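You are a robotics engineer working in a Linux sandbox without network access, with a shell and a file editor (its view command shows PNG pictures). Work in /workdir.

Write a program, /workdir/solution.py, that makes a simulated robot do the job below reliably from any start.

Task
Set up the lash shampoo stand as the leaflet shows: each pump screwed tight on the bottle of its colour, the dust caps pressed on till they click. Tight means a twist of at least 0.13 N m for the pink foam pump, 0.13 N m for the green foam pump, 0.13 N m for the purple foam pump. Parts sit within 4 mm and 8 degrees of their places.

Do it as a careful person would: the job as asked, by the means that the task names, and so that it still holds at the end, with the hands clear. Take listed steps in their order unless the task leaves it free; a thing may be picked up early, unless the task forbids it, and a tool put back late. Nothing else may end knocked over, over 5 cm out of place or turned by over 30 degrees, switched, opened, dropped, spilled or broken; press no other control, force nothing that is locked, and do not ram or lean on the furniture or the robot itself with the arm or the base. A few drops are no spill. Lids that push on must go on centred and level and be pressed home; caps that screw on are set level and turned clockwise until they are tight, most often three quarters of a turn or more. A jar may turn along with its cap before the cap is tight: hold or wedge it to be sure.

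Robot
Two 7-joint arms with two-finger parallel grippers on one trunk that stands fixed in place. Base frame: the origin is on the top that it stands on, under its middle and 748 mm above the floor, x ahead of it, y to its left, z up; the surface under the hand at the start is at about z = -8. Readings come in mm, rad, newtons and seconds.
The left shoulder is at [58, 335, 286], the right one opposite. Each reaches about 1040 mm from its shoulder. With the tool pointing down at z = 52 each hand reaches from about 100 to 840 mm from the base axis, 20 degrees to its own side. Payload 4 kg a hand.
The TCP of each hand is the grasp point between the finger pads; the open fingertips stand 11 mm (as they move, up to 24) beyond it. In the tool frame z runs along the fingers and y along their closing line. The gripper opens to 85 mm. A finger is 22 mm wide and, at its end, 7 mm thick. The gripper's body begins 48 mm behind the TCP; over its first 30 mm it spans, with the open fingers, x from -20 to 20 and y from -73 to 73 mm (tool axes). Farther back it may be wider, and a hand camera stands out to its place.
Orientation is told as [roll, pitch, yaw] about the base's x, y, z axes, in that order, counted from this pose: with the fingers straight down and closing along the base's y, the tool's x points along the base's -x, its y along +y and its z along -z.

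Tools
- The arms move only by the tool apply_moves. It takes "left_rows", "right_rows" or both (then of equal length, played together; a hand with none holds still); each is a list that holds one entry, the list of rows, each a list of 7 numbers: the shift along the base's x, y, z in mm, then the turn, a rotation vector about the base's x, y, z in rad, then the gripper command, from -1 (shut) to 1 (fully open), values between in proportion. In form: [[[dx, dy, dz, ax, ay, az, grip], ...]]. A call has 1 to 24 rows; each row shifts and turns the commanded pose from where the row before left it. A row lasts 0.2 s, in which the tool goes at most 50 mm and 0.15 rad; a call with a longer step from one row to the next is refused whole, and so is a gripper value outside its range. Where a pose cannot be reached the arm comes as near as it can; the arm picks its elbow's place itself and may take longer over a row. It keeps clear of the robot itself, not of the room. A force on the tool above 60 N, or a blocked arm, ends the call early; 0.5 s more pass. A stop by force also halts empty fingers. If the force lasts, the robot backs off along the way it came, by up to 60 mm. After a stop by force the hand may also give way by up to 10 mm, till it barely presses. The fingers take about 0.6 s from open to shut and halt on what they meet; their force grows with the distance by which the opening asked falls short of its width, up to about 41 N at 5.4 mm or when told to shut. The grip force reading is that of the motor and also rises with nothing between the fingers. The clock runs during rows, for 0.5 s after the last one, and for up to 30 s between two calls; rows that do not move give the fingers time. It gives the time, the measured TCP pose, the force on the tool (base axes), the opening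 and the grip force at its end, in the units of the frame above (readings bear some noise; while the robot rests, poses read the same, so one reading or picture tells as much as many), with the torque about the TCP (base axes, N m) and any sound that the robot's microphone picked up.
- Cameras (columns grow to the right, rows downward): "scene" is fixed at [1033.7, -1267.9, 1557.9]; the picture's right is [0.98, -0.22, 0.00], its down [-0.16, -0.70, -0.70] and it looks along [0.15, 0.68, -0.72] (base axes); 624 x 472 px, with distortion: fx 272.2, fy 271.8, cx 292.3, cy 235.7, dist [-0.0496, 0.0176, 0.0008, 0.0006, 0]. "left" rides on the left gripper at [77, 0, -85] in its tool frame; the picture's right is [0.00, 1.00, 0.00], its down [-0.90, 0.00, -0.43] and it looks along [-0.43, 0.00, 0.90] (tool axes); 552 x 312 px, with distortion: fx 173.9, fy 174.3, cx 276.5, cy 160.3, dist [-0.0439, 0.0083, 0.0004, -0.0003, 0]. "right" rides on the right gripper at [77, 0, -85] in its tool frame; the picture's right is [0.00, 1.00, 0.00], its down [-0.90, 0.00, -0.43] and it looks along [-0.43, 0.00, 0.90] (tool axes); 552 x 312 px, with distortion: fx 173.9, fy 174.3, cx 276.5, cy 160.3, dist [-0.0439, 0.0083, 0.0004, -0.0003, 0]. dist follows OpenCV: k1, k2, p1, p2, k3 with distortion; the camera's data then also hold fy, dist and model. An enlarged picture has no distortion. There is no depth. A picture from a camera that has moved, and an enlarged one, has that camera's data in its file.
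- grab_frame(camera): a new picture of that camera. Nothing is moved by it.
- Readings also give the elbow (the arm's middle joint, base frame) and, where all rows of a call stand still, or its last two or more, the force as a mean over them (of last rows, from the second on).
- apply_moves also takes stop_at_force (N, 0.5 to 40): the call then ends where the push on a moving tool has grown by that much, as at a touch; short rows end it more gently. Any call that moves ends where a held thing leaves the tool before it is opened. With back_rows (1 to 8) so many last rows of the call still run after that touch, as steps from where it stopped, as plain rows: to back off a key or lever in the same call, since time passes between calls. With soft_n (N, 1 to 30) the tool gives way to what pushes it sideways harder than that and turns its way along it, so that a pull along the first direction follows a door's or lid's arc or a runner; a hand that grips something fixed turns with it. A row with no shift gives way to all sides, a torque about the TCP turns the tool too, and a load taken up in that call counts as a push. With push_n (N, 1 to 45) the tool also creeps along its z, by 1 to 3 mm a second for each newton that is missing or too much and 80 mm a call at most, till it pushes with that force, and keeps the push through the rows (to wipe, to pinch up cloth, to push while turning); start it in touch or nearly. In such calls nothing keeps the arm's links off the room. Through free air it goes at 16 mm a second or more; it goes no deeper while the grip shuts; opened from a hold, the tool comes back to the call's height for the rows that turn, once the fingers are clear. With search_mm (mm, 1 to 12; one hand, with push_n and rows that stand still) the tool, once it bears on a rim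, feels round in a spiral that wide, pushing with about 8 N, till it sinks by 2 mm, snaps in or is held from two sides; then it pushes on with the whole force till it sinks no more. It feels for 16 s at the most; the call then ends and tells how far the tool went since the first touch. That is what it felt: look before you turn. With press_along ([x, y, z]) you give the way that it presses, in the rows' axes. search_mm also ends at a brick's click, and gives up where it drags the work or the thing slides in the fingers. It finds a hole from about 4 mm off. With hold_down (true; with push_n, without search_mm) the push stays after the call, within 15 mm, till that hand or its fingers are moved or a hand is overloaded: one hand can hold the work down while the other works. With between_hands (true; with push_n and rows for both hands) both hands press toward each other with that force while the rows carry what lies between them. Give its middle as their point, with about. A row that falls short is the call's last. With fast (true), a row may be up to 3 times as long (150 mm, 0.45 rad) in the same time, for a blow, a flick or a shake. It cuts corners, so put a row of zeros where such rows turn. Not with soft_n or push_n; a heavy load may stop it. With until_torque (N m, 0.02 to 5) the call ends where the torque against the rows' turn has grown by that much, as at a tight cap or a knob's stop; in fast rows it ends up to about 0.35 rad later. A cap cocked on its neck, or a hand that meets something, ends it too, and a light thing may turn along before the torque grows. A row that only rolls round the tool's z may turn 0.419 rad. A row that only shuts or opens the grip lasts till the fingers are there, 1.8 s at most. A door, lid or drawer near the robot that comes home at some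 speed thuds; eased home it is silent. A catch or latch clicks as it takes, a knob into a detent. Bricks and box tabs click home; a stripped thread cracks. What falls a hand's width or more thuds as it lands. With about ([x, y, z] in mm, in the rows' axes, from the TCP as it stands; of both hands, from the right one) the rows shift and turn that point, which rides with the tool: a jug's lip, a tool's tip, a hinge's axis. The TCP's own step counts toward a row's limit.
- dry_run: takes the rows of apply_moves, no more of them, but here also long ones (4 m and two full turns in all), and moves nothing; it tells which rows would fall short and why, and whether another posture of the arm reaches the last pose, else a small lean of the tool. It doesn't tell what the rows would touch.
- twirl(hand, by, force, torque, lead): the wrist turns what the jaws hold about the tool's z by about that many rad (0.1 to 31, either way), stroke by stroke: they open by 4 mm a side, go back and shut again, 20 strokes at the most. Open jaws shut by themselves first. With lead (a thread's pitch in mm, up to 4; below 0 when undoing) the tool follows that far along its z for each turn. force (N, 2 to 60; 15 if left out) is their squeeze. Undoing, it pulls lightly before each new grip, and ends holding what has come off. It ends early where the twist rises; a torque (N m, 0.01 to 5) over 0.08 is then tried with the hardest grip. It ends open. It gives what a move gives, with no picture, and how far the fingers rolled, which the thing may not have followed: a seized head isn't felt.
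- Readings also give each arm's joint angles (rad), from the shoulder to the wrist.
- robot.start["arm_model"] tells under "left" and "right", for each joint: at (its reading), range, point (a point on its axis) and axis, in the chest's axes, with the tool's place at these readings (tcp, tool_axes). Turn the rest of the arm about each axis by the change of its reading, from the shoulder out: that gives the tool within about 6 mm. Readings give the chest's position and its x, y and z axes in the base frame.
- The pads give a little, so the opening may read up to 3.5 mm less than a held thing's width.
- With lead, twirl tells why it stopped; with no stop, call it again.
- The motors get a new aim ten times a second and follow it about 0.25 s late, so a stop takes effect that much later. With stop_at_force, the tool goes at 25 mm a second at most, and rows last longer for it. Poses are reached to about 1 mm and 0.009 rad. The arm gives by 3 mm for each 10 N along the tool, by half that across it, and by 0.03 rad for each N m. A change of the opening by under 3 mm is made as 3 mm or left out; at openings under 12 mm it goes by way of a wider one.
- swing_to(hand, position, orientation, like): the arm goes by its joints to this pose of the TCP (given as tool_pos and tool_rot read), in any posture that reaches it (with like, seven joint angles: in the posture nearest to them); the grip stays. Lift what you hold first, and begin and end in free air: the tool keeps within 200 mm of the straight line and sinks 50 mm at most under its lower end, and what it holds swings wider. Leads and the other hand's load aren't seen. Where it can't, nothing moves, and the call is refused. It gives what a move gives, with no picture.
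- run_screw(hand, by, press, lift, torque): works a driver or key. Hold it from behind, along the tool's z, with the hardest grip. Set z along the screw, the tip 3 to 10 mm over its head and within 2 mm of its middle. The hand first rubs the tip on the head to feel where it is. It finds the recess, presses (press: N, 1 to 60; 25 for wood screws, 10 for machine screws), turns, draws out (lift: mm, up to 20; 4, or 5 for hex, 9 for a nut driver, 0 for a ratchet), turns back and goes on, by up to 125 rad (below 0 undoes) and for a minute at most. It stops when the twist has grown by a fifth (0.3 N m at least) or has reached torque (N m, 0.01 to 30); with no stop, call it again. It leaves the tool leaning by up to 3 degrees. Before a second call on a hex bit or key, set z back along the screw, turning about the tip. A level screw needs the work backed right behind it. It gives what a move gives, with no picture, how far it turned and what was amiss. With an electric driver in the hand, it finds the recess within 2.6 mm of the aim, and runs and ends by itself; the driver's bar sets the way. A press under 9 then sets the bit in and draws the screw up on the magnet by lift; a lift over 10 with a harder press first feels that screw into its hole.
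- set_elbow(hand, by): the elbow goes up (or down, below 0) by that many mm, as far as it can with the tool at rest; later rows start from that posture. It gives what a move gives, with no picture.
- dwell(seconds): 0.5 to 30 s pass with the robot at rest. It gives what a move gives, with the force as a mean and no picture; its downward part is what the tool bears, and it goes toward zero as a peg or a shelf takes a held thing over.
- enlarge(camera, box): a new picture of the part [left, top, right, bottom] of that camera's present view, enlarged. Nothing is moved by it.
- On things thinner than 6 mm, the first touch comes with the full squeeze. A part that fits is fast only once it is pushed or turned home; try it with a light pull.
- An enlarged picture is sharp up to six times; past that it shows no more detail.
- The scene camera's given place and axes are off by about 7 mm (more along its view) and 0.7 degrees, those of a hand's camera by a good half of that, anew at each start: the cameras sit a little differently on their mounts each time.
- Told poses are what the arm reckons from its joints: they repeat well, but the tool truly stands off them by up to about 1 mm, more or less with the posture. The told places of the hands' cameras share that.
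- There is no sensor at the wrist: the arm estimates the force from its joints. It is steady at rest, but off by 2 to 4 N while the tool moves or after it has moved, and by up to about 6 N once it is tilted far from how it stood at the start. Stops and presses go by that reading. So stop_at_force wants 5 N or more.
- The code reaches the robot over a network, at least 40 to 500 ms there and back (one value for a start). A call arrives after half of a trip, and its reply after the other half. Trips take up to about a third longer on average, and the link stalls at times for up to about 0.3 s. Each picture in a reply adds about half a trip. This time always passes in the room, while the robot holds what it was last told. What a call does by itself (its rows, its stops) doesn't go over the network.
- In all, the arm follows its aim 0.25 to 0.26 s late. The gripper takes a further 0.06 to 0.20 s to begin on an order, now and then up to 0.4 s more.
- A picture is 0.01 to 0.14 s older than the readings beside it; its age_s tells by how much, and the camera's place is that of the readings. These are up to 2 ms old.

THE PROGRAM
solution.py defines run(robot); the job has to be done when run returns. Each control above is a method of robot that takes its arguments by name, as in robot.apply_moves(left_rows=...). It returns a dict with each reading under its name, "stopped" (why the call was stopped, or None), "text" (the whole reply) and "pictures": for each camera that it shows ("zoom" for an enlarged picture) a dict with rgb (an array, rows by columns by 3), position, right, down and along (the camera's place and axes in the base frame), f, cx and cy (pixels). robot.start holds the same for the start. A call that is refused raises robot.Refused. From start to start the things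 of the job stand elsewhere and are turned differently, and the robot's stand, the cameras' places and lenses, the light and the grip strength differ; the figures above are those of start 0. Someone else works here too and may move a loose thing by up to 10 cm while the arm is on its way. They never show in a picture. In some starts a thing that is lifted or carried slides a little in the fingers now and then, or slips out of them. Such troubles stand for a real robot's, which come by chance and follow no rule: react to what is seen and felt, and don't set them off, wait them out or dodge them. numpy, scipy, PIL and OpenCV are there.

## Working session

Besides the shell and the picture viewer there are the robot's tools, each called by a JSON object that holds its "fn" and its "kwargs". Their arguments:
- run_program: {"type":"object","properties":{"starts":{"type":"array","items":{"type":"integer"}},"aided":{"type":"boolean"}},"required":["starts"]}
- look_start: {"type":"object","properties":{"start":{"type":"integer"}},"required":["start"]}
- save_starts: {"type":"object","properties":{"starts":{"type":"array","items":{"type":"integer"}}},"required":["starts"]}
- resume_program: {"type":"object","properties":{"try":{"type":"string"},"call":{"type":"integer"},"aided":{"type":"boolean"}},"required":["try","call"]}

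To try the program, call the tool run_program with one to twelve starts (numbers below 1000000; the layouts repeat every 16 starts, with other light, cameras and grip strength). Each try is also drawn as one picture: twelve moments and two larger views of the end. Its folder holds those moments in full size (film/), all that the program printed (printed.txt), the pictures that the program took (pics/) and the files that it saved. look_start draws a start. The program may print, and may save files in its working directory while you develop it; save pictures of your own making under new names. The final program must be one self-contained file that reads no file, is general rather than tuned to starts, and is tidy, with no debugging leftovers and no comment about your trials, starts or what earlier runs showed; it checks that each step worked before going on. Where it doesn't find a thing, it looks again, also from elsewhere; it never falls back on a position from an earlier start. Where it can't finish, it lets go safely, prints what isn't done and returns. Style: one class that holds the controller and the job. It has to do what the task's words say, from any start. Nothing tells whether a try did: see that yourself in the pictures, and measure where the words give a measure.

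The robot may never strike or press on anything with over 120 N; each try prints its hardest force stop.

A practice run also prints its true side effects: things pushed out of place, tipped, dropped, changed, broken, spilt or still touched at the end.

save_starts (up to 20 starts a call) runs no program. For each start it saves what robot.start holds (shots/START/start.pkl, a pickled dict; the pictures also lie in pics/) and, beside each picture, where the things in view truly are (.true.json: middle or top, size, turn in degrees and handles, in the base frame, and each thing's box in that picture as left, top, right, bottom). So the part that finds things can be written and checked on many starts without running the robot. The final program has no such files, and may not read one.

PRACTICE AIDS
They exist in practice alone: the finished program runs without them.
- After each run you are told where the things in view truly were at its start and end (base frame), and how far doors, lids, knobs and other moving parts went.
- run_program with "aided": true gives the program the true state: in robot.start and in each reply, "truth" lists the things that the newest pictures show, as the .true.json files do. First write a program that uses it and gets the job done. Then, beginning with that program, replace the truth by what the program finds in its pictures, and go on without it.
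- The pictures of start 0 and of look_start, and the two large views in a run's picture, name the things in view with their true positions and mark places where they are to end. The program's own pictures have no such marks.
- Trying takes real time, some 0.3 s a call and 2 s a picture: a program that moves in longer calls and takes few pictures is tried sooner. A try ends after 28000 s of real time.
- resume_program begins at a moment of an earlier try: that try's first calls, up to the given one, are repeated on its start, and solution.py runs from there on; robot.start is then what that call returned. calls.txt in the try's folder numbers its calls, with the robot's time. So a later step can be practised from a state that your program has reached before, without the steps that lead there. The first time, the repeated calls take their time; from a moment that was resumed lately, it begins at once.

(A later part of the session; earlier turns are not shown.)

```bash
cd /workdir && cat src/20_grasp.py src/50_handle.py
```

```text
    # ------------------------------------------------------------------ planning grasps

    @staticmethod
    def part_pose(part):
        return make_pose(part.foot, axis_frame(part.axis))

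    @staticmethod
    def grip_poses(grip, rolls):
        """Tool poses in a part's frame. The fingers slant from the part's axis, with the camera on either
        side, and meet the axis 'depth' beyond the TCP; at roll 0 the hand stands out along the part's x."""
        z = np.array([-np.sin(grip.slant), 0.0, -np.cos(grip.slant)])
        y = np.array([0.0, grip.side, 0.0])
        pose = make_pose(UP * grip.station - z * grip.depth, np.stack([np.cross(y, z), y, z], -1))
        return make_pose(np.zeros(3), yaw_matrix(rolls)) @ pose

    @staticmethod
    def grips(kind, holds, slants, lying, play=11.0, hands=HANDS):
        """The ways for the hands to grip a part at these holds and slants (degrees)."""
        depths = {"bottle": (6, 11, 16), "pump": (6, 11, 16), "cap": (10, 15), "brush": (19, 22, 25)}[kind]
        for hand, (station, width, reluctance), slant, side in itertools.product(hands, holds, np.radians(slants), (1, -1)):
            for depth in (depths if width > 25 or kind == "brush" else (16, 21)) if lying else (10 if kind == "cap" else 6,):
                yield Record(hand=hand, station=station, width=width, opening=width + play, slant=slant, side=side,
                             depth=depth, cost=reluctance + 0.08 * depth)

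    def rate(self, hand, poses, ways, opening, skip, load=None, least=0.8):
        """The cost of standing at each pose and of the straight ways (shifts) to and from it."""
        stops = np.stack([poses] + [shifted(poses, way * share) for way in ways for share in (0.25, 0.6, 1.0)], 1)
        strain = self.strain(self.posture(hand, stops)).max(-1).min(0)
        cost = np.full(len(poses), np.inf)
        able = np.flatnonzero(strain < 1)
        able = able[self.room(self.posture(hand, poses[able]), opening, skip, load) > least]
        gap = self.room(self.posture(hand, stops[able]), opening, skip, load)
        gap = np.minimum(gap[:, 0], gap[:, 1:].min(1, initial=np.inf) - 1)
        tight = 3 * np.exp(-np.maximum(gap, 0) / 3) + 1.5 * np.exp(-np.maximum(gap, 0) / 12)
        cost[able] = np.where(gap > least, 2.5 * strain[able] ** 2 + tight, np.inf)
        return cost

    def rate_picks(self, grip, poses, skip):
        return grip.cost + self.rate(grip.hand, poses, [-60 * poses[:, :3, 2]], grip.opening, skip)

    def seat_options(self, hand, kind, in_hand, width, seat):
        """Tool poses that stand a held part on a seat of the stand, and their costs."""
        foot = transform(self.fixed["stand"], [seat])[0]
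        poses = make_pose(foot, yaw_matrix(np.radians(np.arange(0, 360, 10.0)))) @ np.linalg.inv(in_hand)
        return poses, self.rate(hand, poses, [UP * (SEAT_WAY[kind] + HOVER), -50 * poses[:, :3, 2]], width + 10, [])

    def rate_seating(self, grip, kind, seat):
        in_hand = np.linalg.inv(self.grip_poses(grip, 0.0))
        return self.seat_options(grip.hand, kind, in_hand, grip.width, seat)[1].min() + 1.2 * grip.slant ** 2

    @staticmethod
    def staleness(part, poses):
        """An added cost for tool poses like those that were of no use with a part."""
        return sum(4 * np.exp(-(turn_between(poses, earlier) / 0.35) ** 2 - (norm(poses[:, :3, 3] - earlier[:3, 3]) / 25) ** 2)
                   for earlier in part.tried)

    def grasps(self, part, seat=None, play=11.0):
        """Grasps, the best first, by which a part can be put on a seat in one go; with no seat, lifted at all."""
        lying, holds = abs(part.axis[2]) < 0.7, HOLDS[part.kind]
        rolls = np.radians(np.arange(-45, 46, 7.5) if lying else np.arange(0, 360, 15.0))
        if lying:
            slants = range(30, 151, 12) if seat is None else (25, 35, 45, 55, 65, 78, 90)
        else:
            slants = (0, 12, 24, 34, 44, 55) if part.axis[2] > 0 else (125, 135, 145)
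        found, seating = [], {}
        for grip in self.grips(part.kind, holds if seat is None else holds[:1], slants, lying, play):
            poses = self.part_pose(part) @ self.grip_poses(grip, rolls)
            costs = self.rate_picks(grip, poses, [part]) + (3 * rolls ** 2 if lying else 0)
            if seat is None:
                costs += 1.5 * np.arccos(np.clip(-poses[:, 2, 2], -1, 1)) ** 2
            elif np.isfinite(costs).any():
                key = grip.hand, grip.slant, grip.side
                seating[key] = seating[key] if key in seating else self.rate_seating(grip, part.kind, seat)
                costs += seating[key]
            costs += self.staleness(part, poses)
            found += [Record(grip=grip, pose=pose, cost=cost) for pose, cost in zip(poses, costs) if np.isfinite(cost)]
        return sorted(found, key=lambda grasp: grasp.cost)

    def way_out(self, part, grasp):
        """The shifts by which a gripped part is drawn clear of what stands over it, if there are any."""
        if part.axis[2] > 0.9:
            return [unit(UP + part.axis) * (95 if part.kind == "pump" else 45)]
        hand, width = grasp.grip.hand, grasp.grip.width
        load = placed(np.linalg.inv(grasp.pose) @ self.part_pose(part), part_spheres(part.kind))
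        least = min(1.0, self.room(self.posture(hand, shifted(grasp.pose, UP * 6)), width, [part], load) - 1.5)
        best, best_cost = None, np.inf
        for rise, distance in itertools.product((18, 8), (0, 25, 50, 80, 115)):
            for aside in distance * heading(np.radians(np.arange(0, 360, 30.0 if distance else 360.0))):
                corners = np.array([UP * rise, UP * rise + aside, UP * 85 + aside])
                arm = self.posture(hand, shifted(grasp.pose, np.vstack([np.linspace(a, b, 9) for a, b in zip(corners, corners[1:])])))
                gaps = self.room(arm, width, [part], load)
                cost = distance / 40 + 3 * np.exp(-gaps.min() / 5) + 3 * np.exp(-gaps[9:].min() / 5)
                if gaps.min() > least and cost < best_cost and self.strain(arm).max(-1).min() < 1:
                    best, best_cost = list(corners), cost
        return best

    def pushes(self, part):
        """Pushes with the shut fingertips, the best first, that move a part toward free room."""
        spheres = placed(self.part_pose(part), part_spheres(part.kind))
        shifts = np.vstack([length * heading(np.radians(np.arange(0, 360, 20.0))) for length in PUSH_LENGTHS])
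        moved = spheres[:, :3] + shifts[:, None, None] * np.linspace(0.25, 1, 4)[:, None, None]
        gaps = np.minimum(self.gaps(moved, [part, "floor"]) - spheres[:, 3], 20)
        headroom = np.minimum(self.gaps(part.seen_at + shifts + UP * 55, [part, "floor"]), 55)
        gains = (gaps[:, -1].mean(1) + 2 * np.minimum(gaps.min(2), 3).mean(1) + headroom / 2
                 - np.maximum(self.overhang(moved[:, -1]).max(1) + 40, 0) / 3)
        leans = np.vstack([np.zeros(3), 0.55 * heading(np.radians(np.arange(30, 360, 60.0)))]
                          + [lean * heading(np.radians([210, 240, 270, 300, 330])) for lean in (0.85, 1.1)])
        places, found = list(itertools.product(spheres[::-2], (-0.2, 0.4), (0, 12))), []
        for rank, k in enumerate(np.argsort(-gains)):
            way = unit(shifts[k])
            for quarter, hand in itertools.product(range(4), HANDS):
                axes = yaw_matrix(np.arctan2(way[1], way[0])) @ turn_matrix(leans) @ yaw_matrix(quarter * np.pi / 2) @ TOOL_DOWN
                tips = np.array([sphere[:3] + UP * height * sphere[3] - way * (sphere[3] + (14, 10)[quarter % 2] + back)
                                 for sphere, height, back in places])
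                poses = make_pose(tips[:, None] - fingertip(0) * axes[:, :, 2] + np.outer(5 * norm(leans) ** 2, way), axes).reshape(-1, 4, 4)
                ways = np.repeat([shifts[k] + way * (back + 3) for _, _, back in places], len(axes), 0)
                costs = np.add.outer([2 * height + back / 6 - sphere[3] / 8 for sphere, height, back in places], 2 * norm(leans)).ravel()
                costs += self.rate(hand, poses, [-60 * poses[:, :3, 2]], 0.0, []) + self.staleness(part, poses) - gains[k] / 4
                able = np.isfinite(costs)
                costs[able] += self.rate(hand, poses[able], [ways[able]], 0.0, [part])
                found += [Record(hand=hand, pose=poses[i], way=ways[i], cost=costs[i]) for i in np.flatnonzero(np.isfinite(costs))]
            if rank > 5 and len(found) > 20:
                break
        return sorted(found, key=lambda push: push.cost)

    def rest_options(self, hand, seat):
        """Tool poses that set the held part down, first those on a tray nearby from where it goes on well."""
        held = self.held[hand]
        kind, station = held.part.kind, HOLDS[held.part.kind][0][0]
        spots = np.array([(x, y, self.table + 3) for x in MAP_X[::20] for y in MAP_Y[::20]])
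        spots = spots[self.overhang(spots) < -55]
        spots[:, 2] += TRAY_FLOOR * (self.gaps(spots) < 0)
        turns = yaw_matrix(np.radians(np.arange(0, 360, 22.5)))
        spheres, options = part_spheres(kind), []
        for lying in (True, False) if kind in ("bottle", "cap") else (True,):
            frames = turns @ axis_frame(heading(0.0)) if lying else turns
            offsets = lying * (UP * spheres[:, 3].max() - station * frames[:, :, 2])
            rests = make_pose(spots[:, None] + offsets, frames).reshape(-1, 4, 4)
            rests = rests[(self.gaps(transform(shifted(rests, UP * 20), spheres[:, :3])) - spheres[:, 3]).min(1) > 15]
            standing_out = -np.linalg.inv(held.in_hand)[:3, 2]
            roll = make_pose(np.zeros(3), yaw_matrix(-np.arctan2(standing_out[1], standing_out[0])))
            poses = rests @ roll @ np.linalg.inv(held.in_hand)
            costs = 0.6 * self.rate(hand, poses, [UP * 50, -50 * poses[:, :3, 2]], held.width + 10, [])
            costs += sum(norm(poses[:, :2, 3] - end[:2, 3]) for end in (self.pose(hand), self.fixed["stand"])) / 170
            costs += (self.gaps(poses[:, :3, 3] * (1, 1, 0) + UP * (self.table + 3)) > 0) * (1.0 if kind == "pump" else 4.0)
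            keep = np.argsort(costs)[:min(250, np.isfinite(costs).sum())]
            onward = np.full(len(keep), 30.0)
            for grip in self.grips(kind, HOLDS[kind][:1], (40, 55, 78) if lying else (0, 30), lying):
                seating = self.rate_seating(grip, kind, seat)
                if np.isfinite(seating) and len(keep):
                    onward = np.minimum(onward, seating + self.rate_picks(grip, rests[keep] @ self.grip_poses(grip, 0.0), []))
            options += zip(costs[keep] + onward, poses[keep])
        return [pose for _, pose in sorted(options, key=lambda option: option[0])]

    # ------------------------------------------------------------------ handling parts

    def reach_for(self, grasp, then=()):
        """Brings a hand to where it is a straight way from a grasp; tells whether it could."""
        return self.travel(grasp.grip.hand, shifted(grasp.pose, -60 * grasp.pose[:3, 2]), [grasp.pose, *then], grasp.grip.opening)

    def close_on(self, part, grasp, correction):
        """Goes on to a grasp, shifted by a correction, and shuts the fingers on the part; returns their opening."""
        hand, goal = grasp.grip.hand, shifted(grasp.pose, correction)
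        part.tried.append(goal)
        self.move(hand, shifted(goal, -30 * goal[:3, 2]))
        if self.lower(hand, goal, 8.0) and norm(self.pose(hand)[:3, 3] - goal[:3, 3]) > 4:
            raise Trouble(f"the fingers met something on their way to the {self.name(part)}")
        self.settle(hand, goal)
        opening = self.set_jaws(hand, grasp.grip.width - SQUEEZE[part.kind])
        if not -3.8 < opening - grasp.grip.width < 4.5:
            raise Trouble(f"the fingers did not close on the {self.name(part)}")
        return opening

    def take(self, part, grasps):
        """Picks a part up by the first grasp that the arm can get to; returns the hand, or None."""
        for grasp in distinct(grasps, lambda grasp: grasp.pose, 10):
            hand, way_out = grasp.grip.hand, self.way_out(part, grasp)
            if way_out and self.reach_for(grasp, shifted(grasp.pose, way_out)):
                break
        else:
            return None
        opening = self.close_on(part, grasp, self.confirm(part, hand))
        tool = self.pose(hand)
        in_hand = np.linalg.inv(tool) @ self.part_pose(part)
        axis = unit(in_hand[:3, 2] * (1, 0, 1))
        held_point = (in_hand[:3, 3] + grasp.grip.station * in_hand[:3, 2]) * (1, 0, 1)
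        self.held[hand] = Record(part=part, width=grasp.grip.width, opening=opening, tries=0,
                                 in_hand=make_pose(held_point - grasp.grip.station * axis, axis_frame(axis)))
        part.foot, part.seat = None, None
        for way in way_out:
            self.move(hand, shifted(tool, way), 20.0)
        self.check_hold(hand)
        return hand

    def nudge(self, part):
        """Pushes a part that can't be gripped where it lies a little way toward free room."""
        for push in distinct(self.pushes(part), lambda push: push.pose, 8):
            hand, hover, end = push.hand, shifted(push.pose, -60 * push.pose[:3, 2]), shifted(push.pose, push.way)
            if self.travel(hand, hover, [push.pose, end], 1.0):
                part.tried.append(push.pose)
                if not self.lower(hand, push.pose):
                    self.move(hand, end, 10.0, stop_at_force=7)
                    self.note(part, shifted(self.part_pose(part), 0.7 * (self.pose(hand)[:3, 3] - push.pose[:3, 3])))
                    self.move(hand, push.pose, 15.0)
                return self.back_off()
        raise Trouble(f"found no way to grip the {self.name(part)}")

    def check_hold(self, hand):
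        """Looks at how the held part lies in the fingers; returns by how far its ends have slid."""
        held, tool = self.held[hand], self.pose(hand)
        kind, before = held.part.kind, tool @ held.in_hand
        view = self.look(hand, self.middle(kind, before), 0.55 * SHAPES[kind][-1][1] + 12)
        freedom = np.array([[*tool[:3, 0], 0, 0, 0], [*tool[:3, 2], 0, 0, 0], [0, 0, 0, *(0.02 * tool[:3, 1])]])
        kept, score = self.fit(kind, before, [view], 0.4 * freedom, ["load"], (1.0, 0.5))
        guesses = [twisted(before, np.r_[shift * tool[:3, 2], turn * tool[:3, 1]], tool[:3, 3] + 12 * tool[:3, 2])
                   for shift in (-6, 0, 6, 12) for turn in (-0.4, -0.2, 0, 0.2, 0.4)]
        slid, slid_score = max((self.fit(kind, guess, [view], 3 * freedom, ["load"]) for guess in guesses),
                               key=lambda result: result[1])
        pose = slid if slid_score > max(1.15 * score, score + 0.07, SEEN + 0.03) else kept
        held.in_hand = np.linalg.inv(tool) @ pose
        ends = [(0, 0, 0), (0, 0, SHAPES[kind][-1][1])]
        return norm(transform(pose, ends) - transform(before, ends)).max()

    def let_go(self, hand):
        """Opens the fingers where the held part stands, and draws the hand back."""
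        held, self.held[hand] = self.held[hand], None
        pose = self.pose(hand)
        self.note(held.part, pose @ held.in_hand)
        held.part.tried = []
        self.set_jaws(hand, held.width + 10)
        self.move(hand, shifted(pose, -20 * pose[:3, 2]), 10.0)
        self.move(hand, shifted(pose, -55 * pose[:3, 2]))

    def set_down(self, hand, seat):
        """Sets the held part on a tray so that it can be taken by a better grasp."""
        for pose in distinct(self.rest_options(hand, seat), lambda pose: pose, 12):
            if self.travel(hand, shifted(pose, UP * 50), [pose]):
                self.check_hold(hand)
                self.move(hand, shifted(pose, UP * 15))
                self.lower(hand, shifted(pose, -UP * 8))
                return self.let_go(hand)
        raise Trouble(f"found no place to set the {self.name(self.held[hand].part)} down")

    def upright_over(self, hand, seat):
        """The pose, nearest to the hand's own, in which the held part stands on a seat."""
        part = self.pose(hand) @ self.held[hand].in_hand
        lean = np.cross(part[:3, 2], UP)
        axes = turn_matrix(unit(lean) * np.arctan2(norm(lean), part[2, 2])) @ part[:3, :3]
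        return make_pose(transform(self.fixed["stand"], [seat])[0], axes) @ np.linalg.inv(self.held[hand].in_hand)

    def carry(self, hand, seat):
        """Brings the held part upright over its seat; tells whether the arm can."""
        held = self.held[hand]
        rise = UP * (SEAT_WAY[held.part.kind] + HOVER)
        for _ in range(4):
            poses, costs = self.seat_options(hand, held.part.kind, held.in_hand, held.width, seat)
            costs += 0.15 * self.effort(hand, poses)
            options = poses[np.argsort(costs)[:np.isfinite(costs).sum()]]
            if not any(self.travel(hand, shifted(pose, rise), [pose]) for pose in distinct(options, lambda pose: pose, 8)):
                return False
            if max(self.check_hold(hand), self.check_stand(hand)) < 4:
                break
        return True

    def insert(self, hand, seat):
        """Lowers the held part onto its seat, feeling round for the opening where it meets a rim."""
        held = self.held[hand]
        kind, goal = held.part.kind, self.upright_over(hand, seat)
        height, step = SEAT_WAY[kind] + 8, {"brush": 1.2, "bottle": 1.3}.get(kind, 2.0)
        offsets = [np.zeros(3)] + [step * ring_number * heading(2 * np.pi * k / (6 * ring_number))
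                                   for ring_number in (1, 2) for k in range(6 * ring_number)]
        for taps, offset in enumerate(offsets):
            self.settle(hand, shifted(goal, offset + UP * height))
            if not self.lower(hand, shifted(goal, offset - UP * 9)):
                raise Trouble(f"the {self.name(held.part)} met nothing where its seat should be")
            height = self.pose(hand)[2, 3] - goal[2, 3]
            if height < (6 if taps < 4 else min(SEAT_WAY[kind] - 10, 25)):
                return
            height += 4
            self.move(hand, shifted(self.pose(hand), UP * 4))
            if kind == "cap" and taps == 6:
                held.in_hand = held.in_hand @ CAP_FLIP
                raise Trouble("the cap seems to be upside down")
        raise Trouble(f"the {self.name(held.part)} did not go in")

    def back_off(self):
        """Takes both hands out from among the things, the upper one first."""
        for hand in sorted(HANDS, key=lambda hand: -self.pose(hand)[2, 3]):
            pose, held = self.pose(hand), self.held[hand]
            if pose[2, 3] < SAFE_HEIGHT - 40:
                if not held and self.state[hand + "_opening"] > self.opening[hand] + 2:
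                    self.set_jaws(hand, self.state[hand + "_opening"] + 9)
                ways = [UP * 100, UP * 50] if held else [-65 * pose[:3, 2], UP * 65]
                costs = [self.rate(hand, shifted(pose, way / 2)[None], [way / 2], self.opening[hand], [], self.load(hand), -50)[0]
                         for way in ways]
                self.move(hand, shifted(pose, ways[int(np.argmin(np.add(costs, (0, 2))))]), 20.0)
            if not self.parked and not held and self.pose(OTHER[hand])[2, 3] < pose[2, 3] and self.fixed:
                with contextlib.suppress(Trouble):
                    self.park(hand)

    def pick_up(self, part, seat):
        """Takes a part, if it can by a grasp that also serves to seat it; returns the hand, or None."""
        direct = self.grasps(part, seat)
        return (self.take(part, [grasp for grasp in direct if grasp.cost < 9]) or self.take(part, self.grasps(part))
                or self.take(part, direct) or self.take(part, self.grasps(part, play=5.0)))

    def holder(self, part):
        return next((hand for hand in HANDS if self.held[hand] and self.held[hand].part is part), None)

    def bring(self, part, seat):
        """Puts a part on its seat, with a change of grip where that is needed, and sees that it is there."""
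        for _ in range(6):
            if not self.holder(part):
                self.locate(part)
                for other in [other for other in self.parts if other.in_doubt]:
                    with contextlib.suppress(Trouble):
                        self.locate(other, everywhere=False)
                if self.is_on(part, seat):
                    return
                if not self.pick_up(part, seat):
                    self.nudge(part)
                    continue
            hand = self.holder(part)
            self.held[hand].tries += 1
            if self.held[hand].tries <= 2 and self.fit_to_seat(hand) and self.carry(hand, seat):
                self.insert(hand, seat)
                self.let_go(hand)
            else:
                self.set_down(hand, seat)
        raise Trouble(f"the {self.name(part)} does not sit in its place")

    def fit_to_seat(self, hand):
        """Whether the fingers hold the part by a stretch that stays clear of its seat."""
        held = self.held[hand]
        station = transform(np.linalg.inv(held.in_hand), [(0, 0, 12)])[0, 2]
        return abs(station - HOLDS[held.part.kind][0][0]) < 20

    def is_on(self, part, seat, leeway=7.0):
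        """Whether a part stands on a seat; if so, it is taken to go with the stand from now on."""
        def miss():
            return transform(np.linalg.inv(self.fixed["stand"]), [part.seen_at])[0] - self.middle(part.kind, make_pose(seat, np.eye(3)))

        part.seat = None
        if part.axis[2] > 0.99 and abs(miss()[2]) < leeway:
            if 2 < norm(miss()[:2]) < 110:
                self.check_stand(min(HANDS, key=lambda hand: hand in self.parked))
            if norm(miss()[:2]) < 4.5:
                self.note_seated(part, seat)
        return part.seat is not None
```

```bash
cd /workdir && cat src/60_job.py src/dev_log.py
```

```text
    # ------------------------------------------------------------------ making parts fast

    @staticmethod
    def poses_over(part, station):
        """Upright tool poses at a station of a seated part, in steps of ten degrees clockwise."""
        return make_pose(part.foot + UP * station, yaw_matrix(-np.radians(np.arange(0, 360, 10))) @ TOOL_DOWN)

    def teams(self, pump, bottle):
        """Ways to turn a pump, the best first: a hand, its arc, and a grasp of the other hand on the bottle, if any."""
        turns, found = self.poses_over(pump, COLLAR_TOP + fingertip(SHOULDER_WIDTH) - THREAD_TRAVEL), []

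        def add(hand, costs, grasp, extra):
            for count in (4, 6, 9, 13, 19, 25):
                arcs = np.add.outer(np.arange(len(turns)), np.arange(count)) % len(turns)
                arc = arcs[costs[arcs].mean(1).argmin()]
                found.append(Record(hand=hand, arc=turns[arc], grasp=grasp, cost=extra + costs[arc].mean() + 12 / count))

        for hand in HANDS:
            costs = self.rate(hand, turns, [UP * 55], SHOULDER_WIDTH + 14, [pump, bottle])
            covers = self.cover(self.posture(hand, shifted(turns[:, None], np.outer((0, 25, 55), UP))), SHOULDER_WIDTH + 14)
            add(hand, costs, None, 20 - 4 * pump.failures)
            for grip in self.grips("bottle", BRACING_HOLDS, range(46, 89, 6), True, 9.0, [OTHER[hand]]):
                poses = self.part_pose(bottle) @ self.grip_poses(grip, np.radians(np.arange(0, 360, 7.5)))
                for pose, cost in zip(poses, self.rate_picks(grip, poses, [bottle]) + self.staleness(bottle, poses)):
                    if np.isfinite(cost):
                        gaps = apart(covers, self.cover(self.posture(grip.hand, pose), grip.width)).min(1)
                        add(hand, costs + np.where(gaps > 2, 3 * np.exp(-gaps / 15), np.inf), Record(grip=grip, pose=pose), cost)
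        return sorted((team for team in found if np.isfinite(team.cost)), key=lambda team: team.cost)

    def team_up(self, pump):
        """Has one hand hold a pump's bottle, if that can be done, and brings the other one over the pump."""
        bottle = next(part for part in self.parts if (part.kind, part.colour) == ("bottle", pump.colour))
        for team in distinct(self.teams(pump, bottle), lambda team: team.grasp.pose if team.grasp else team.arc[0], 8):
            if team.grasp is None:
                self.park(OTHER[team.hand])
            elif self.reach_for(team.grasp):
                self.close_on(bottle, team.grasp, self.confirm(pump, team.grasp.grip.hand))
            else:
                continue
            self.parked.discard(team.hand)
            team.arc = shifted(team.arc, (pump.foot - team.arc[0, :3, 3]) * (1, 1, 0))
            if self.go(team.hand, shifted(team.arc[0], UP * 55), [*team.arc[::3], team.arc[-1]]):
                return team
            break
        raise Trouble(f"no hand gets over the {self.name(pump)}")

    def roll(self, hand, angle, pace, **options):
        """Turns an upright hand clockwise by an angle."""
        count = max(int(np.ceil(abs(angle) / pace)), 1)
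        return self.play(hand, [(0, 0, 0, 0, 0, -angle / count)] * count, **options)

    def felt_twist(self, hand, **options):
        """The mean reading of the twist against a hand over a few small clockwise steps."""
        return np.mean([self.roll(hand, 0.05, 0.05, **options)[hand + "_moment"][2] for _ in range(7)][2:])

    def grip_shoulder(self, hand, pose):
        """Shuts the fingers on a pump's shoulder, just over its collar."""
        for tries in range(5):
            self.settle(hand, pose)
            width = self.set_jaws(hand, SHOULDER_WIDTH - 7)
            if -1 - tries / 2 < width - SHOULDER_WIDTH < 2:
                return
            self.set_jaws(hand, SHOULDER_WIDTH + 14)
            pose = shifted(pose, UP * (1.5 if width > SHOULDER_WIDTH else -2.0))
        raise Trouble("the fingers did not find the pump's shoulder")

    def tighten(self, team):
        """Turns a pump stroke by stroke till it resists; returns the twist that it then bears."""
        hand, start, stroke = team.hand, shifted(team.arc[0], UP * (THREAD_TRAVEL + 1)), np.radians(10) * (len(team.arc) - 1)
        push, enough = (SCREW_PUSH, 2 * TIGHT_TWIST) if team.grasp else (JAM_PUSH, 1.2 * TIGHT_TWIST)
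        self.opening[hand] = SHOULDER_WIDTH + 14
        self.move(hand, shifted(start, UP * 32))
        self.lower(hand, start, 8.0)
        turns, twist, stalled = 0.0, 0.0, False
        while twist < enough and turns < 2 * THREAD_TURNS + stalled:
            idle = self.felt_twist(hand) if stalled else None
            self.grip_shoulder(hand, start)
            self.play(hand, np.zeros((3, 6)), push_n=push)
            if stalled:
                twist, stalled = self.felt_twist(hand, push_n=push) - idle, False
            else:
                stalled = bool(self.roll(hand, stroke, 0.2, push_n=push, until_torque=0.35)["stopped"]) or turns > THREAD_TURNS
            start[2, 3] = self.pose(hand)[2, 3]
            back = (pose_steps(np.array([self.pose(hand), start]))[0, 5] + 0.5) % (2 * np.pi) - 0.5
            turns += max(back, 0.3) / (2 * np.pi)
            self.play(hand, np.zeros((3, 6)), push_n=2)
            self.set_jaws(hand, SHOULDER_WIDTH + 14)
            if twist < enough:
                self.roll(hand, -back, 0.4)
        return twist

    def screw(self, pump):
        """Screws a pump on, and checks its twist and how deep it sits."""
        twist = self.tighten(self.team_up(pump))
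        self.back_off()
        if twist < TIGHT_TWIST:
            raise Trouble(f"the {self.name(pump)} did not come tight")
        seat = np.r_[pump.seat[:2], SEAT_HEIGHT["pump"] - THREAD_TRAVEL]
        self.note_seated(pump, seat + UP)
        self.locate(pump)
        if not self.is_on(pump, seat, 3.0):
            raise Trouble(f"the {self.name(pump)} is tight but not all the way down")

    def press_home(self, cap):
        """Presses on a cap with the fingertips till it clicks or sits at the height of one that has."""
        poses = self.poses_over(cap, SHAPES["cap"][-1][1] + fingertip(14.0))
        options = [Record(hand=hand, pose=pose, cost=cost + (hand in self.parked)) for hand in HANDS for pose, cost in
                   zip(poses, self.rate(hand, poses, [UP * 50], 25.0, [cap]) + 0.3 * self.effort(hand, poses)) if np.isfinite(cost)]
        for option in distinct(sorted(options, key=lambda option: option.cost), lambda option: option.pose, 8):
            hand, home = option.hand, option.pose
            if self.travel(hand, shifted(home, UP * 50), [home], 85.0):
                break
        else:
            raise Trouble("no hand gets over the cap")
        if self.check_stand(hand) > 8:
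            raise Trouble("the stand has moved")
        home = shifted(home, (cap.foot - home[:3, 3]) * (1, 1, 0))
        clicks, self.opening[hand] = self.clicks, 14.0
        self.settle(hand, shifted(home, UP * 14))
        if self.lower(hand, shifted(home, -UP * 4)) and self.pose(hand)[2, 3] < home[2, 3] + 9:
            self.play(hand, np.zeros((8, 6)), push_n=CAP_PUSH)
            cap.fast = self.clicks > clicks or abs(self.pose(hand)[2, 3] - home[2, 3]) < 1.5
            self.play(hand, np.zeros((4, 6)), push_n=2)
        self.move(hand, shifted(home, UP * 50))
        if not cap.fast:
            raise Trouble("the cap did not click")

    # ------------------------------------------------------------------ the job

    def seat_for(self, part):
        """Where on the stand a part belongs: caps and brushes take the first seat that is free."""
        if part.seat is not None:
            return part.seat
        taken = [tuple(other.seat[:2]) for other in self.parts if other.kind == part.kind and other.seat is not None]
        places = [self.pockets[part.colour]] if part.colour else BRUSH_HOLES if part.kind == "brush" else POCKETS
        return np.array([*next(place for place in places if place not in taken), SEAT_HEIGHT[part.kind]])

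    def install(self, part):
        clicks = self.clicks
        self.bring(part, self.seat_for(part))
        if part.kind == "pump":
            self.screw(part)
        elif part.kind == "cap" and self.clicks == clicks:
            self.press_home(part)
        part.fast = True

    def difficulty(self, part):
        if self.holder(part):
            return -100.0
        grasps = self.grasps(part, self.seat_for(part)) if part.foot is not None else []
        return (grasps[0].cost if grasps else 12.0) + 5 * max(part.failures - 2, 0) - 20 * (part.foot is None)

    def attempt(self, step, *arguments):
        """Runs a step and tells whether it worked; if not, the hands are drawn clear."""
        try:
            step(*arguments)
            return True
        except (Trouble, self.robot.Refused) as trouble:
            print(f"Setback: {trouble}.")
            with contextlib.suppress(Trouble, self.robot.Refused):
                self.back_off()
            return False

    def install_all(self, kind):
        """Installs the parts of one kind, the easiest first; tells whether all are done."""
        while pending := [part for part in self.parts if part.kind == kind and not part.fast]:
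            part = min(pending, key=self.difficulty) if len(pending) > 1 else pending[0]
            part.failures += not self.attempt(self.install, part)
            if part.failures >= ATTEMPTS:
                return False
        return True

    def clear_hand(self, hand):
        if self.held[hand]:
            self.set_down(hand, self.seat_for(self.held[hand].part))
        self.park(hand)

    def run(self):
        if any(self.attempt(self.get_bearings) for _ in range(3)):
            all(self.install_all(kind) for kind in ("bottle", "pump", "cap", "brush"))
        for hand in sorted(HANDS, key=lambda hand: self.held[hand] is None):
            any(self.attempt(self.clear_hand, hand) for _ in range(2))
        undone = [self.name(part) for part in self.parts if not part.fast]
        print(f"Not done: {', '.join(undone)}." if undone else "The stand is set up.")


def run(robot):
    LashStandJob(robot).run()


# ---- dev only: logging wrapper
import pickle, time, copy, os
np.set_printoptions(precision=1, suppress=True, linewidth=220)
cv2.setNumThreads(1)
Base = LashStandJob
class LashStandJob(Base):
    n = 0; depth = 0; truth = {}; log = None; pics = 0
    def say(self, *a):
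        print(f"[{self.n} {self.state['t']:.0f}s cpu{time.process_time():.0f}]" + " " * self.depth, *a, flush=True)
    def __init__(self, robot):
        if RESUME: robot.start.setdefault('arm_model', pickle.load(open('/workdir/shots/0/start.pkl', 'rb'))['arm_model'])
        super().__init__(robot)
    def snapshot(self, field=False):
        return {k: ({a: b for a, b in v.items() if a not in ('pictures', 'arm_model')} if k == 'state' else v) for k, v in vars(self).items() if k not in ('robot', 'log', 'depth') and (field or k != 'field')}
    def dump(self, tag, **data):
        if self.log is None: self.log = open('log.pkl', 'wb')
        pickle.dump((tag, self.n, data), self.log); self.log.flush()
    def call(self, control, **a):
        self.n += 1
        try: r = super().call(control, **a)
        except self.robot.Refused as e:
            self.say('   REFUSED', control, np.array(a.get('position', 0)), np.array(a.get('like', 0)), str(e)[:300]); self.dump('refused', state=self.snapshot(), a=a); raise
        if control == 'swing_to' and np.abs(self.angles(a['hand']) - a['like']).max() > 0.12: self.say('   posture off', np.round(self.angles(a['hand']) - a['like'], 2).tolist(), np.array(a['like']))
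        for t in r.get('truth') or []:
            if 'size' in t and control == 'enlarge': self.seen.append(t)
        extra = [l.split(';')[0].replace('the force on the tool changed by as much as was asked', 'F')[:150] for l in r['text'].split('\n') if l.startswith(('heard', 'stopped')) or 'short' in l]
        if extra:
            h = a.get('hand') or ('left' if 'left_rows' in a else 'right')
            self.say('   !', extra, r.get(h + '_tool_pos'), r.get(h + '_contact_force'))
        return r
    seen = []
    def can_follow(self, hand, path):
        real = self.robot; got = []
        self.robot = Record(Refused=real.Refused, dry_run=lambda **a: got.append(real.dry_run(**a)) or got[-1])
        try: ok = super().can_follow(hand, path)
        finally: self.robot = real
        self.n += 1
        if not ok:
            self.say('   dry run refused', hand, path[-1][:3, 3], got[0]['text'][:330].replace('\n', ' ') if got else 'REFUSED')
            self.dump('dry', state=self.snapshot(), hand=hand, path=path, text=got[0]['text'] if got else '')
        return ok
    def picture(self, hand, box):
        self.seen = []
        v = super().picture(hand, box); self.pics += 1; v.id = self.n
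        self.dump('view', id=v.id, truth=self.seen, load=v.load, jpg=cv2.imencode('.jpg', v.rgb, [cv2.IMWRITE_JPEG_QUALITY, 97, cv2.IMWRITE_JPEG_SAMPLING_FACTOR, cv2.IMWRITE_JPEG_SAMPLING_FACTOR_444])[1],
                  **{k: getattr(v, k) for k in ('hand', 'f', 'told', 'tool', 'centre', 'opening')})
        return v
    def err(self, kind, pose, colour=None):
        n = dict(bottle='foamer bottle', pump='foam pump', cap='dust cap', brush='cleansing brush', stand='foamer stand')[kind]
        c = pose[:3, 3] + pose[:3, 2] * (SHAPES[kind][-1][1] / 2 if kind in SHAPES else -16)
        T = [t for t in self.seen if n in t['name'] and (not colour or colour in t['name'])]
        if not T: return ''
        t = min(T, key=lambda t: norm(c - t['centre']))
        return f"err {c - t['centre']} tilt {np.degrees(np.arccos(np.clip(pose[2, 2], -1, 1))):.0f}/{t['tilt']} yaw {t['yaw']}"
    def fit(self, *a, **k):
        r = super().fit(*a, **k); self.last_fit = r; self.scores.append(r[1]); return r
    scores = []
    def recognise(self, part, pose, views, size=4.0):
        self.dump('recognise', state=self.snapshot(), part=[p is part for p in self.parts].index(True), pose=pose, views=[v.id for v in views], size=size)
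        ok = super().recognise(part, pose, views, size); p, s = self.last_fit
        if ok: p = self.part_pose(part); s = s if abs(p[2, 2]) > .9999 or abs(p[2, 2]) < .96 else self.scores[-2]
        self.say('recognise', self.name(part), size, [v.id for v in views], ok, f'{s:.2f} col {self.colour_share(part, p, views):.2f}', self.middle(part.kind, p), 'moved', self.middle(part.kind, p) - self.middle(part.kind, pose), self.err(part.kind, p, part.colour))
        return ok
    def confirm(self, part, hand):
        st = pickle.dumps(self.snapshot()); a = part.seen_at
        try: return super().confirm(part, hand)
        finally:
            self.dump('confirm', state=pickle.loads(st), hand=hand, views=[self.n]); p, s = self.last_fit
            self.say('confirm', f'{s:.2f}', 'moved', self.middle(part.kind, p) - a, self.err(part.kind, p, part.colour))
    def search(self, part, views, rests):
        self.dump('search', state=self.snapshot(), part=[p is part for p in self.parts].index(True), views=[v.id for v in views], rests=rests)
        r = super().search(part, views, rests)
        self.say('search', self.name(part), len(views), [(round(float(s), 2), self.middle(part.kind, p).round().tolist(), round(float(p[2, 2]), 1)) for p, s in r[:4]]); return r
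    def check_hold(self, hand):
        self.scores = []; st = pickle.dumps(self.snapshot()); r = super().check_hold(hand); h = self.held[hand]
        self.dump('hold', state=pickle.loads(st), hand=hand, after=h.in_hand, views=[self.n])
        self.say('hold', f'slid {r:.1f} scores {self.scores[0]:.2f} {max(self.scores):.2f} w {self.state[hand + "_opening"]}', self.err(h.part.kind, self.pose(hand) @ h.in_hand, h.part.colour)); return r
    def check_stand(self, hand):
        self.scores = []; st = pickle.dumps(self.snapshot()); r = super().check_stand(hand)
        self.dump('stand', state=pickle.loads(st), hand=hand, after=self.fixed['stand'], views=[self.n])
        self.say('stand', f'moved {r:.1f} score {self.scores[0]:.2f}', self.err('stand', self.fixed['stand'])); return r
    def roll(self, hand, angle, pace, **k):
        p = self.pose(hand); r = super().roll(hand, angle, pace, **k); self.twists.append(r[hand + '_moment'][2])
        if 'until_torque' in k: self.say('stroke', hand, f'{turn_between(p, self.pose(hand)):.2f}/{angle:.2f}', self.pose(hand)[:3, 3], 'w', r[hand + '_opening'], r[hand + '_contact_force'], 'Mz', r[hand + '_moment'][2])
        return r
    twists = []
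    def felt_twist(self, hand, **k):
        self.twists = []; r = super().felt_twist(hand, **k); self.say('twist', k, self.twists, f'{r:.2f}'); return r
    def team_up(self, pump):
        self.dump('team', state=self.snapshot()); t = super().team_up(pump); self.say('team', t.hand, len(t.arc), f'c{t.cost:.1f}', t.grasp and vars(t.grasp.grip)); return t
    def way_out(self, part, g):
        r = super().way_out(part, g)
        self.say('grasp %s st%d sl%d side%d d%d c%.1f' % (g.grip.hand, g.grip.station, round(np.degrees(g.grip.slant)), g.grip.side, g.grip.depth, g.cost), None if r is None else r[-1]); return r
    def set_jaws(self, hand, opening):
        r = super().set_jaws(hand, opening)
        if (r > opening + 1 or opening < 15) and abs(r - 29.2) > 0.7: self.say('jaws', round(float(opening), 1), r, self.state[hand + '_grasp_force'])
        return r
    def go(self, hand, goal, then=()):
        r = super().go(hand, goal, then)
        if not r: self.say('   no way', hand, self.pose(hand)[:3, 3], goal[:3, 3]); self.dump('noway', state=self.snapshot(), hand=hand, goal=goal, then=then)
        return r
    def attempt(self, step, *a):
        global LIMIT; LIMIT -= 1
        if LIMIT < 0: raise KeyboardInterrupt
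        self.dump('attempt', state=self.snapshot()); self.say('==', step.__name__, *[self.name(x) if isinstance(x, Record) else x for x in a])
        return super().attempt(step, *a)
    def get_bearings(self):
        if RESUME:
            f = open(f'/workdir/runs/{RESUME[0]}/log.pkl', 'rb'); state = self.state
            while True:
                tag, n, data = pickle.load(f)
                if tag == 'field': self.field = data['field']; self.field.distance = self.field.distance.astype(np.float32)
                if 'state' in data and n == RESUME[1]: break
            vars(self).update(data['state']); self.state.update(state); return
        super().get_bearings()
        if self.field: self.dump('field', field=Record(origin=self.field.origin, cell=self.field.cell, distance=np.clip(np.rint(self.field.distance), -100, 127).astype(np.int8)))
        self.say('table', round(self.table, 1), {k: (p[:2, 3].round().tolist(), round(np.degrees(np.arctan2(p[1, 0], p[0, 0])))) for k, p in self.fixed.items()})
def _trace(name):
    inner = getattr(LashStandJob, name)
    def traced(self, *a, **k):
        self.say(name, *[self.name(x) if isinstance(x, Record) else x for x in a if isinstance(x, (Record, str))]); self.depth += 1
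        try: return inner(self, *a, **k)
        finally: self.depth -= 1
    traced.__name__ = name; setattr(LashStandJob, name, traced)
for _n in 'locate nudge set_down carry insert let_go screw press_home back_off survey_table'.split(): _trace(_n)
def run(robot):
    import resource, traceback, sys
    with open('log.txt', 'w') as f, contextlib.redirect_stdout(f):
        try: LashStandJob(robot).run()
        except KeyboardInterrupt: print('limit')
        except Exception: traceback.print_exc(file=f); print('CRASH')
    L = open('log.txt').read().split('\n')
    print(L[-2], 'setbacks', sum('Setback' in l for l in L), 'MB', resource.getrusage(resource.RUSAGE_SELF).ru_maxrss // 1024)
RESUME = None; LIMIT = 1000
```

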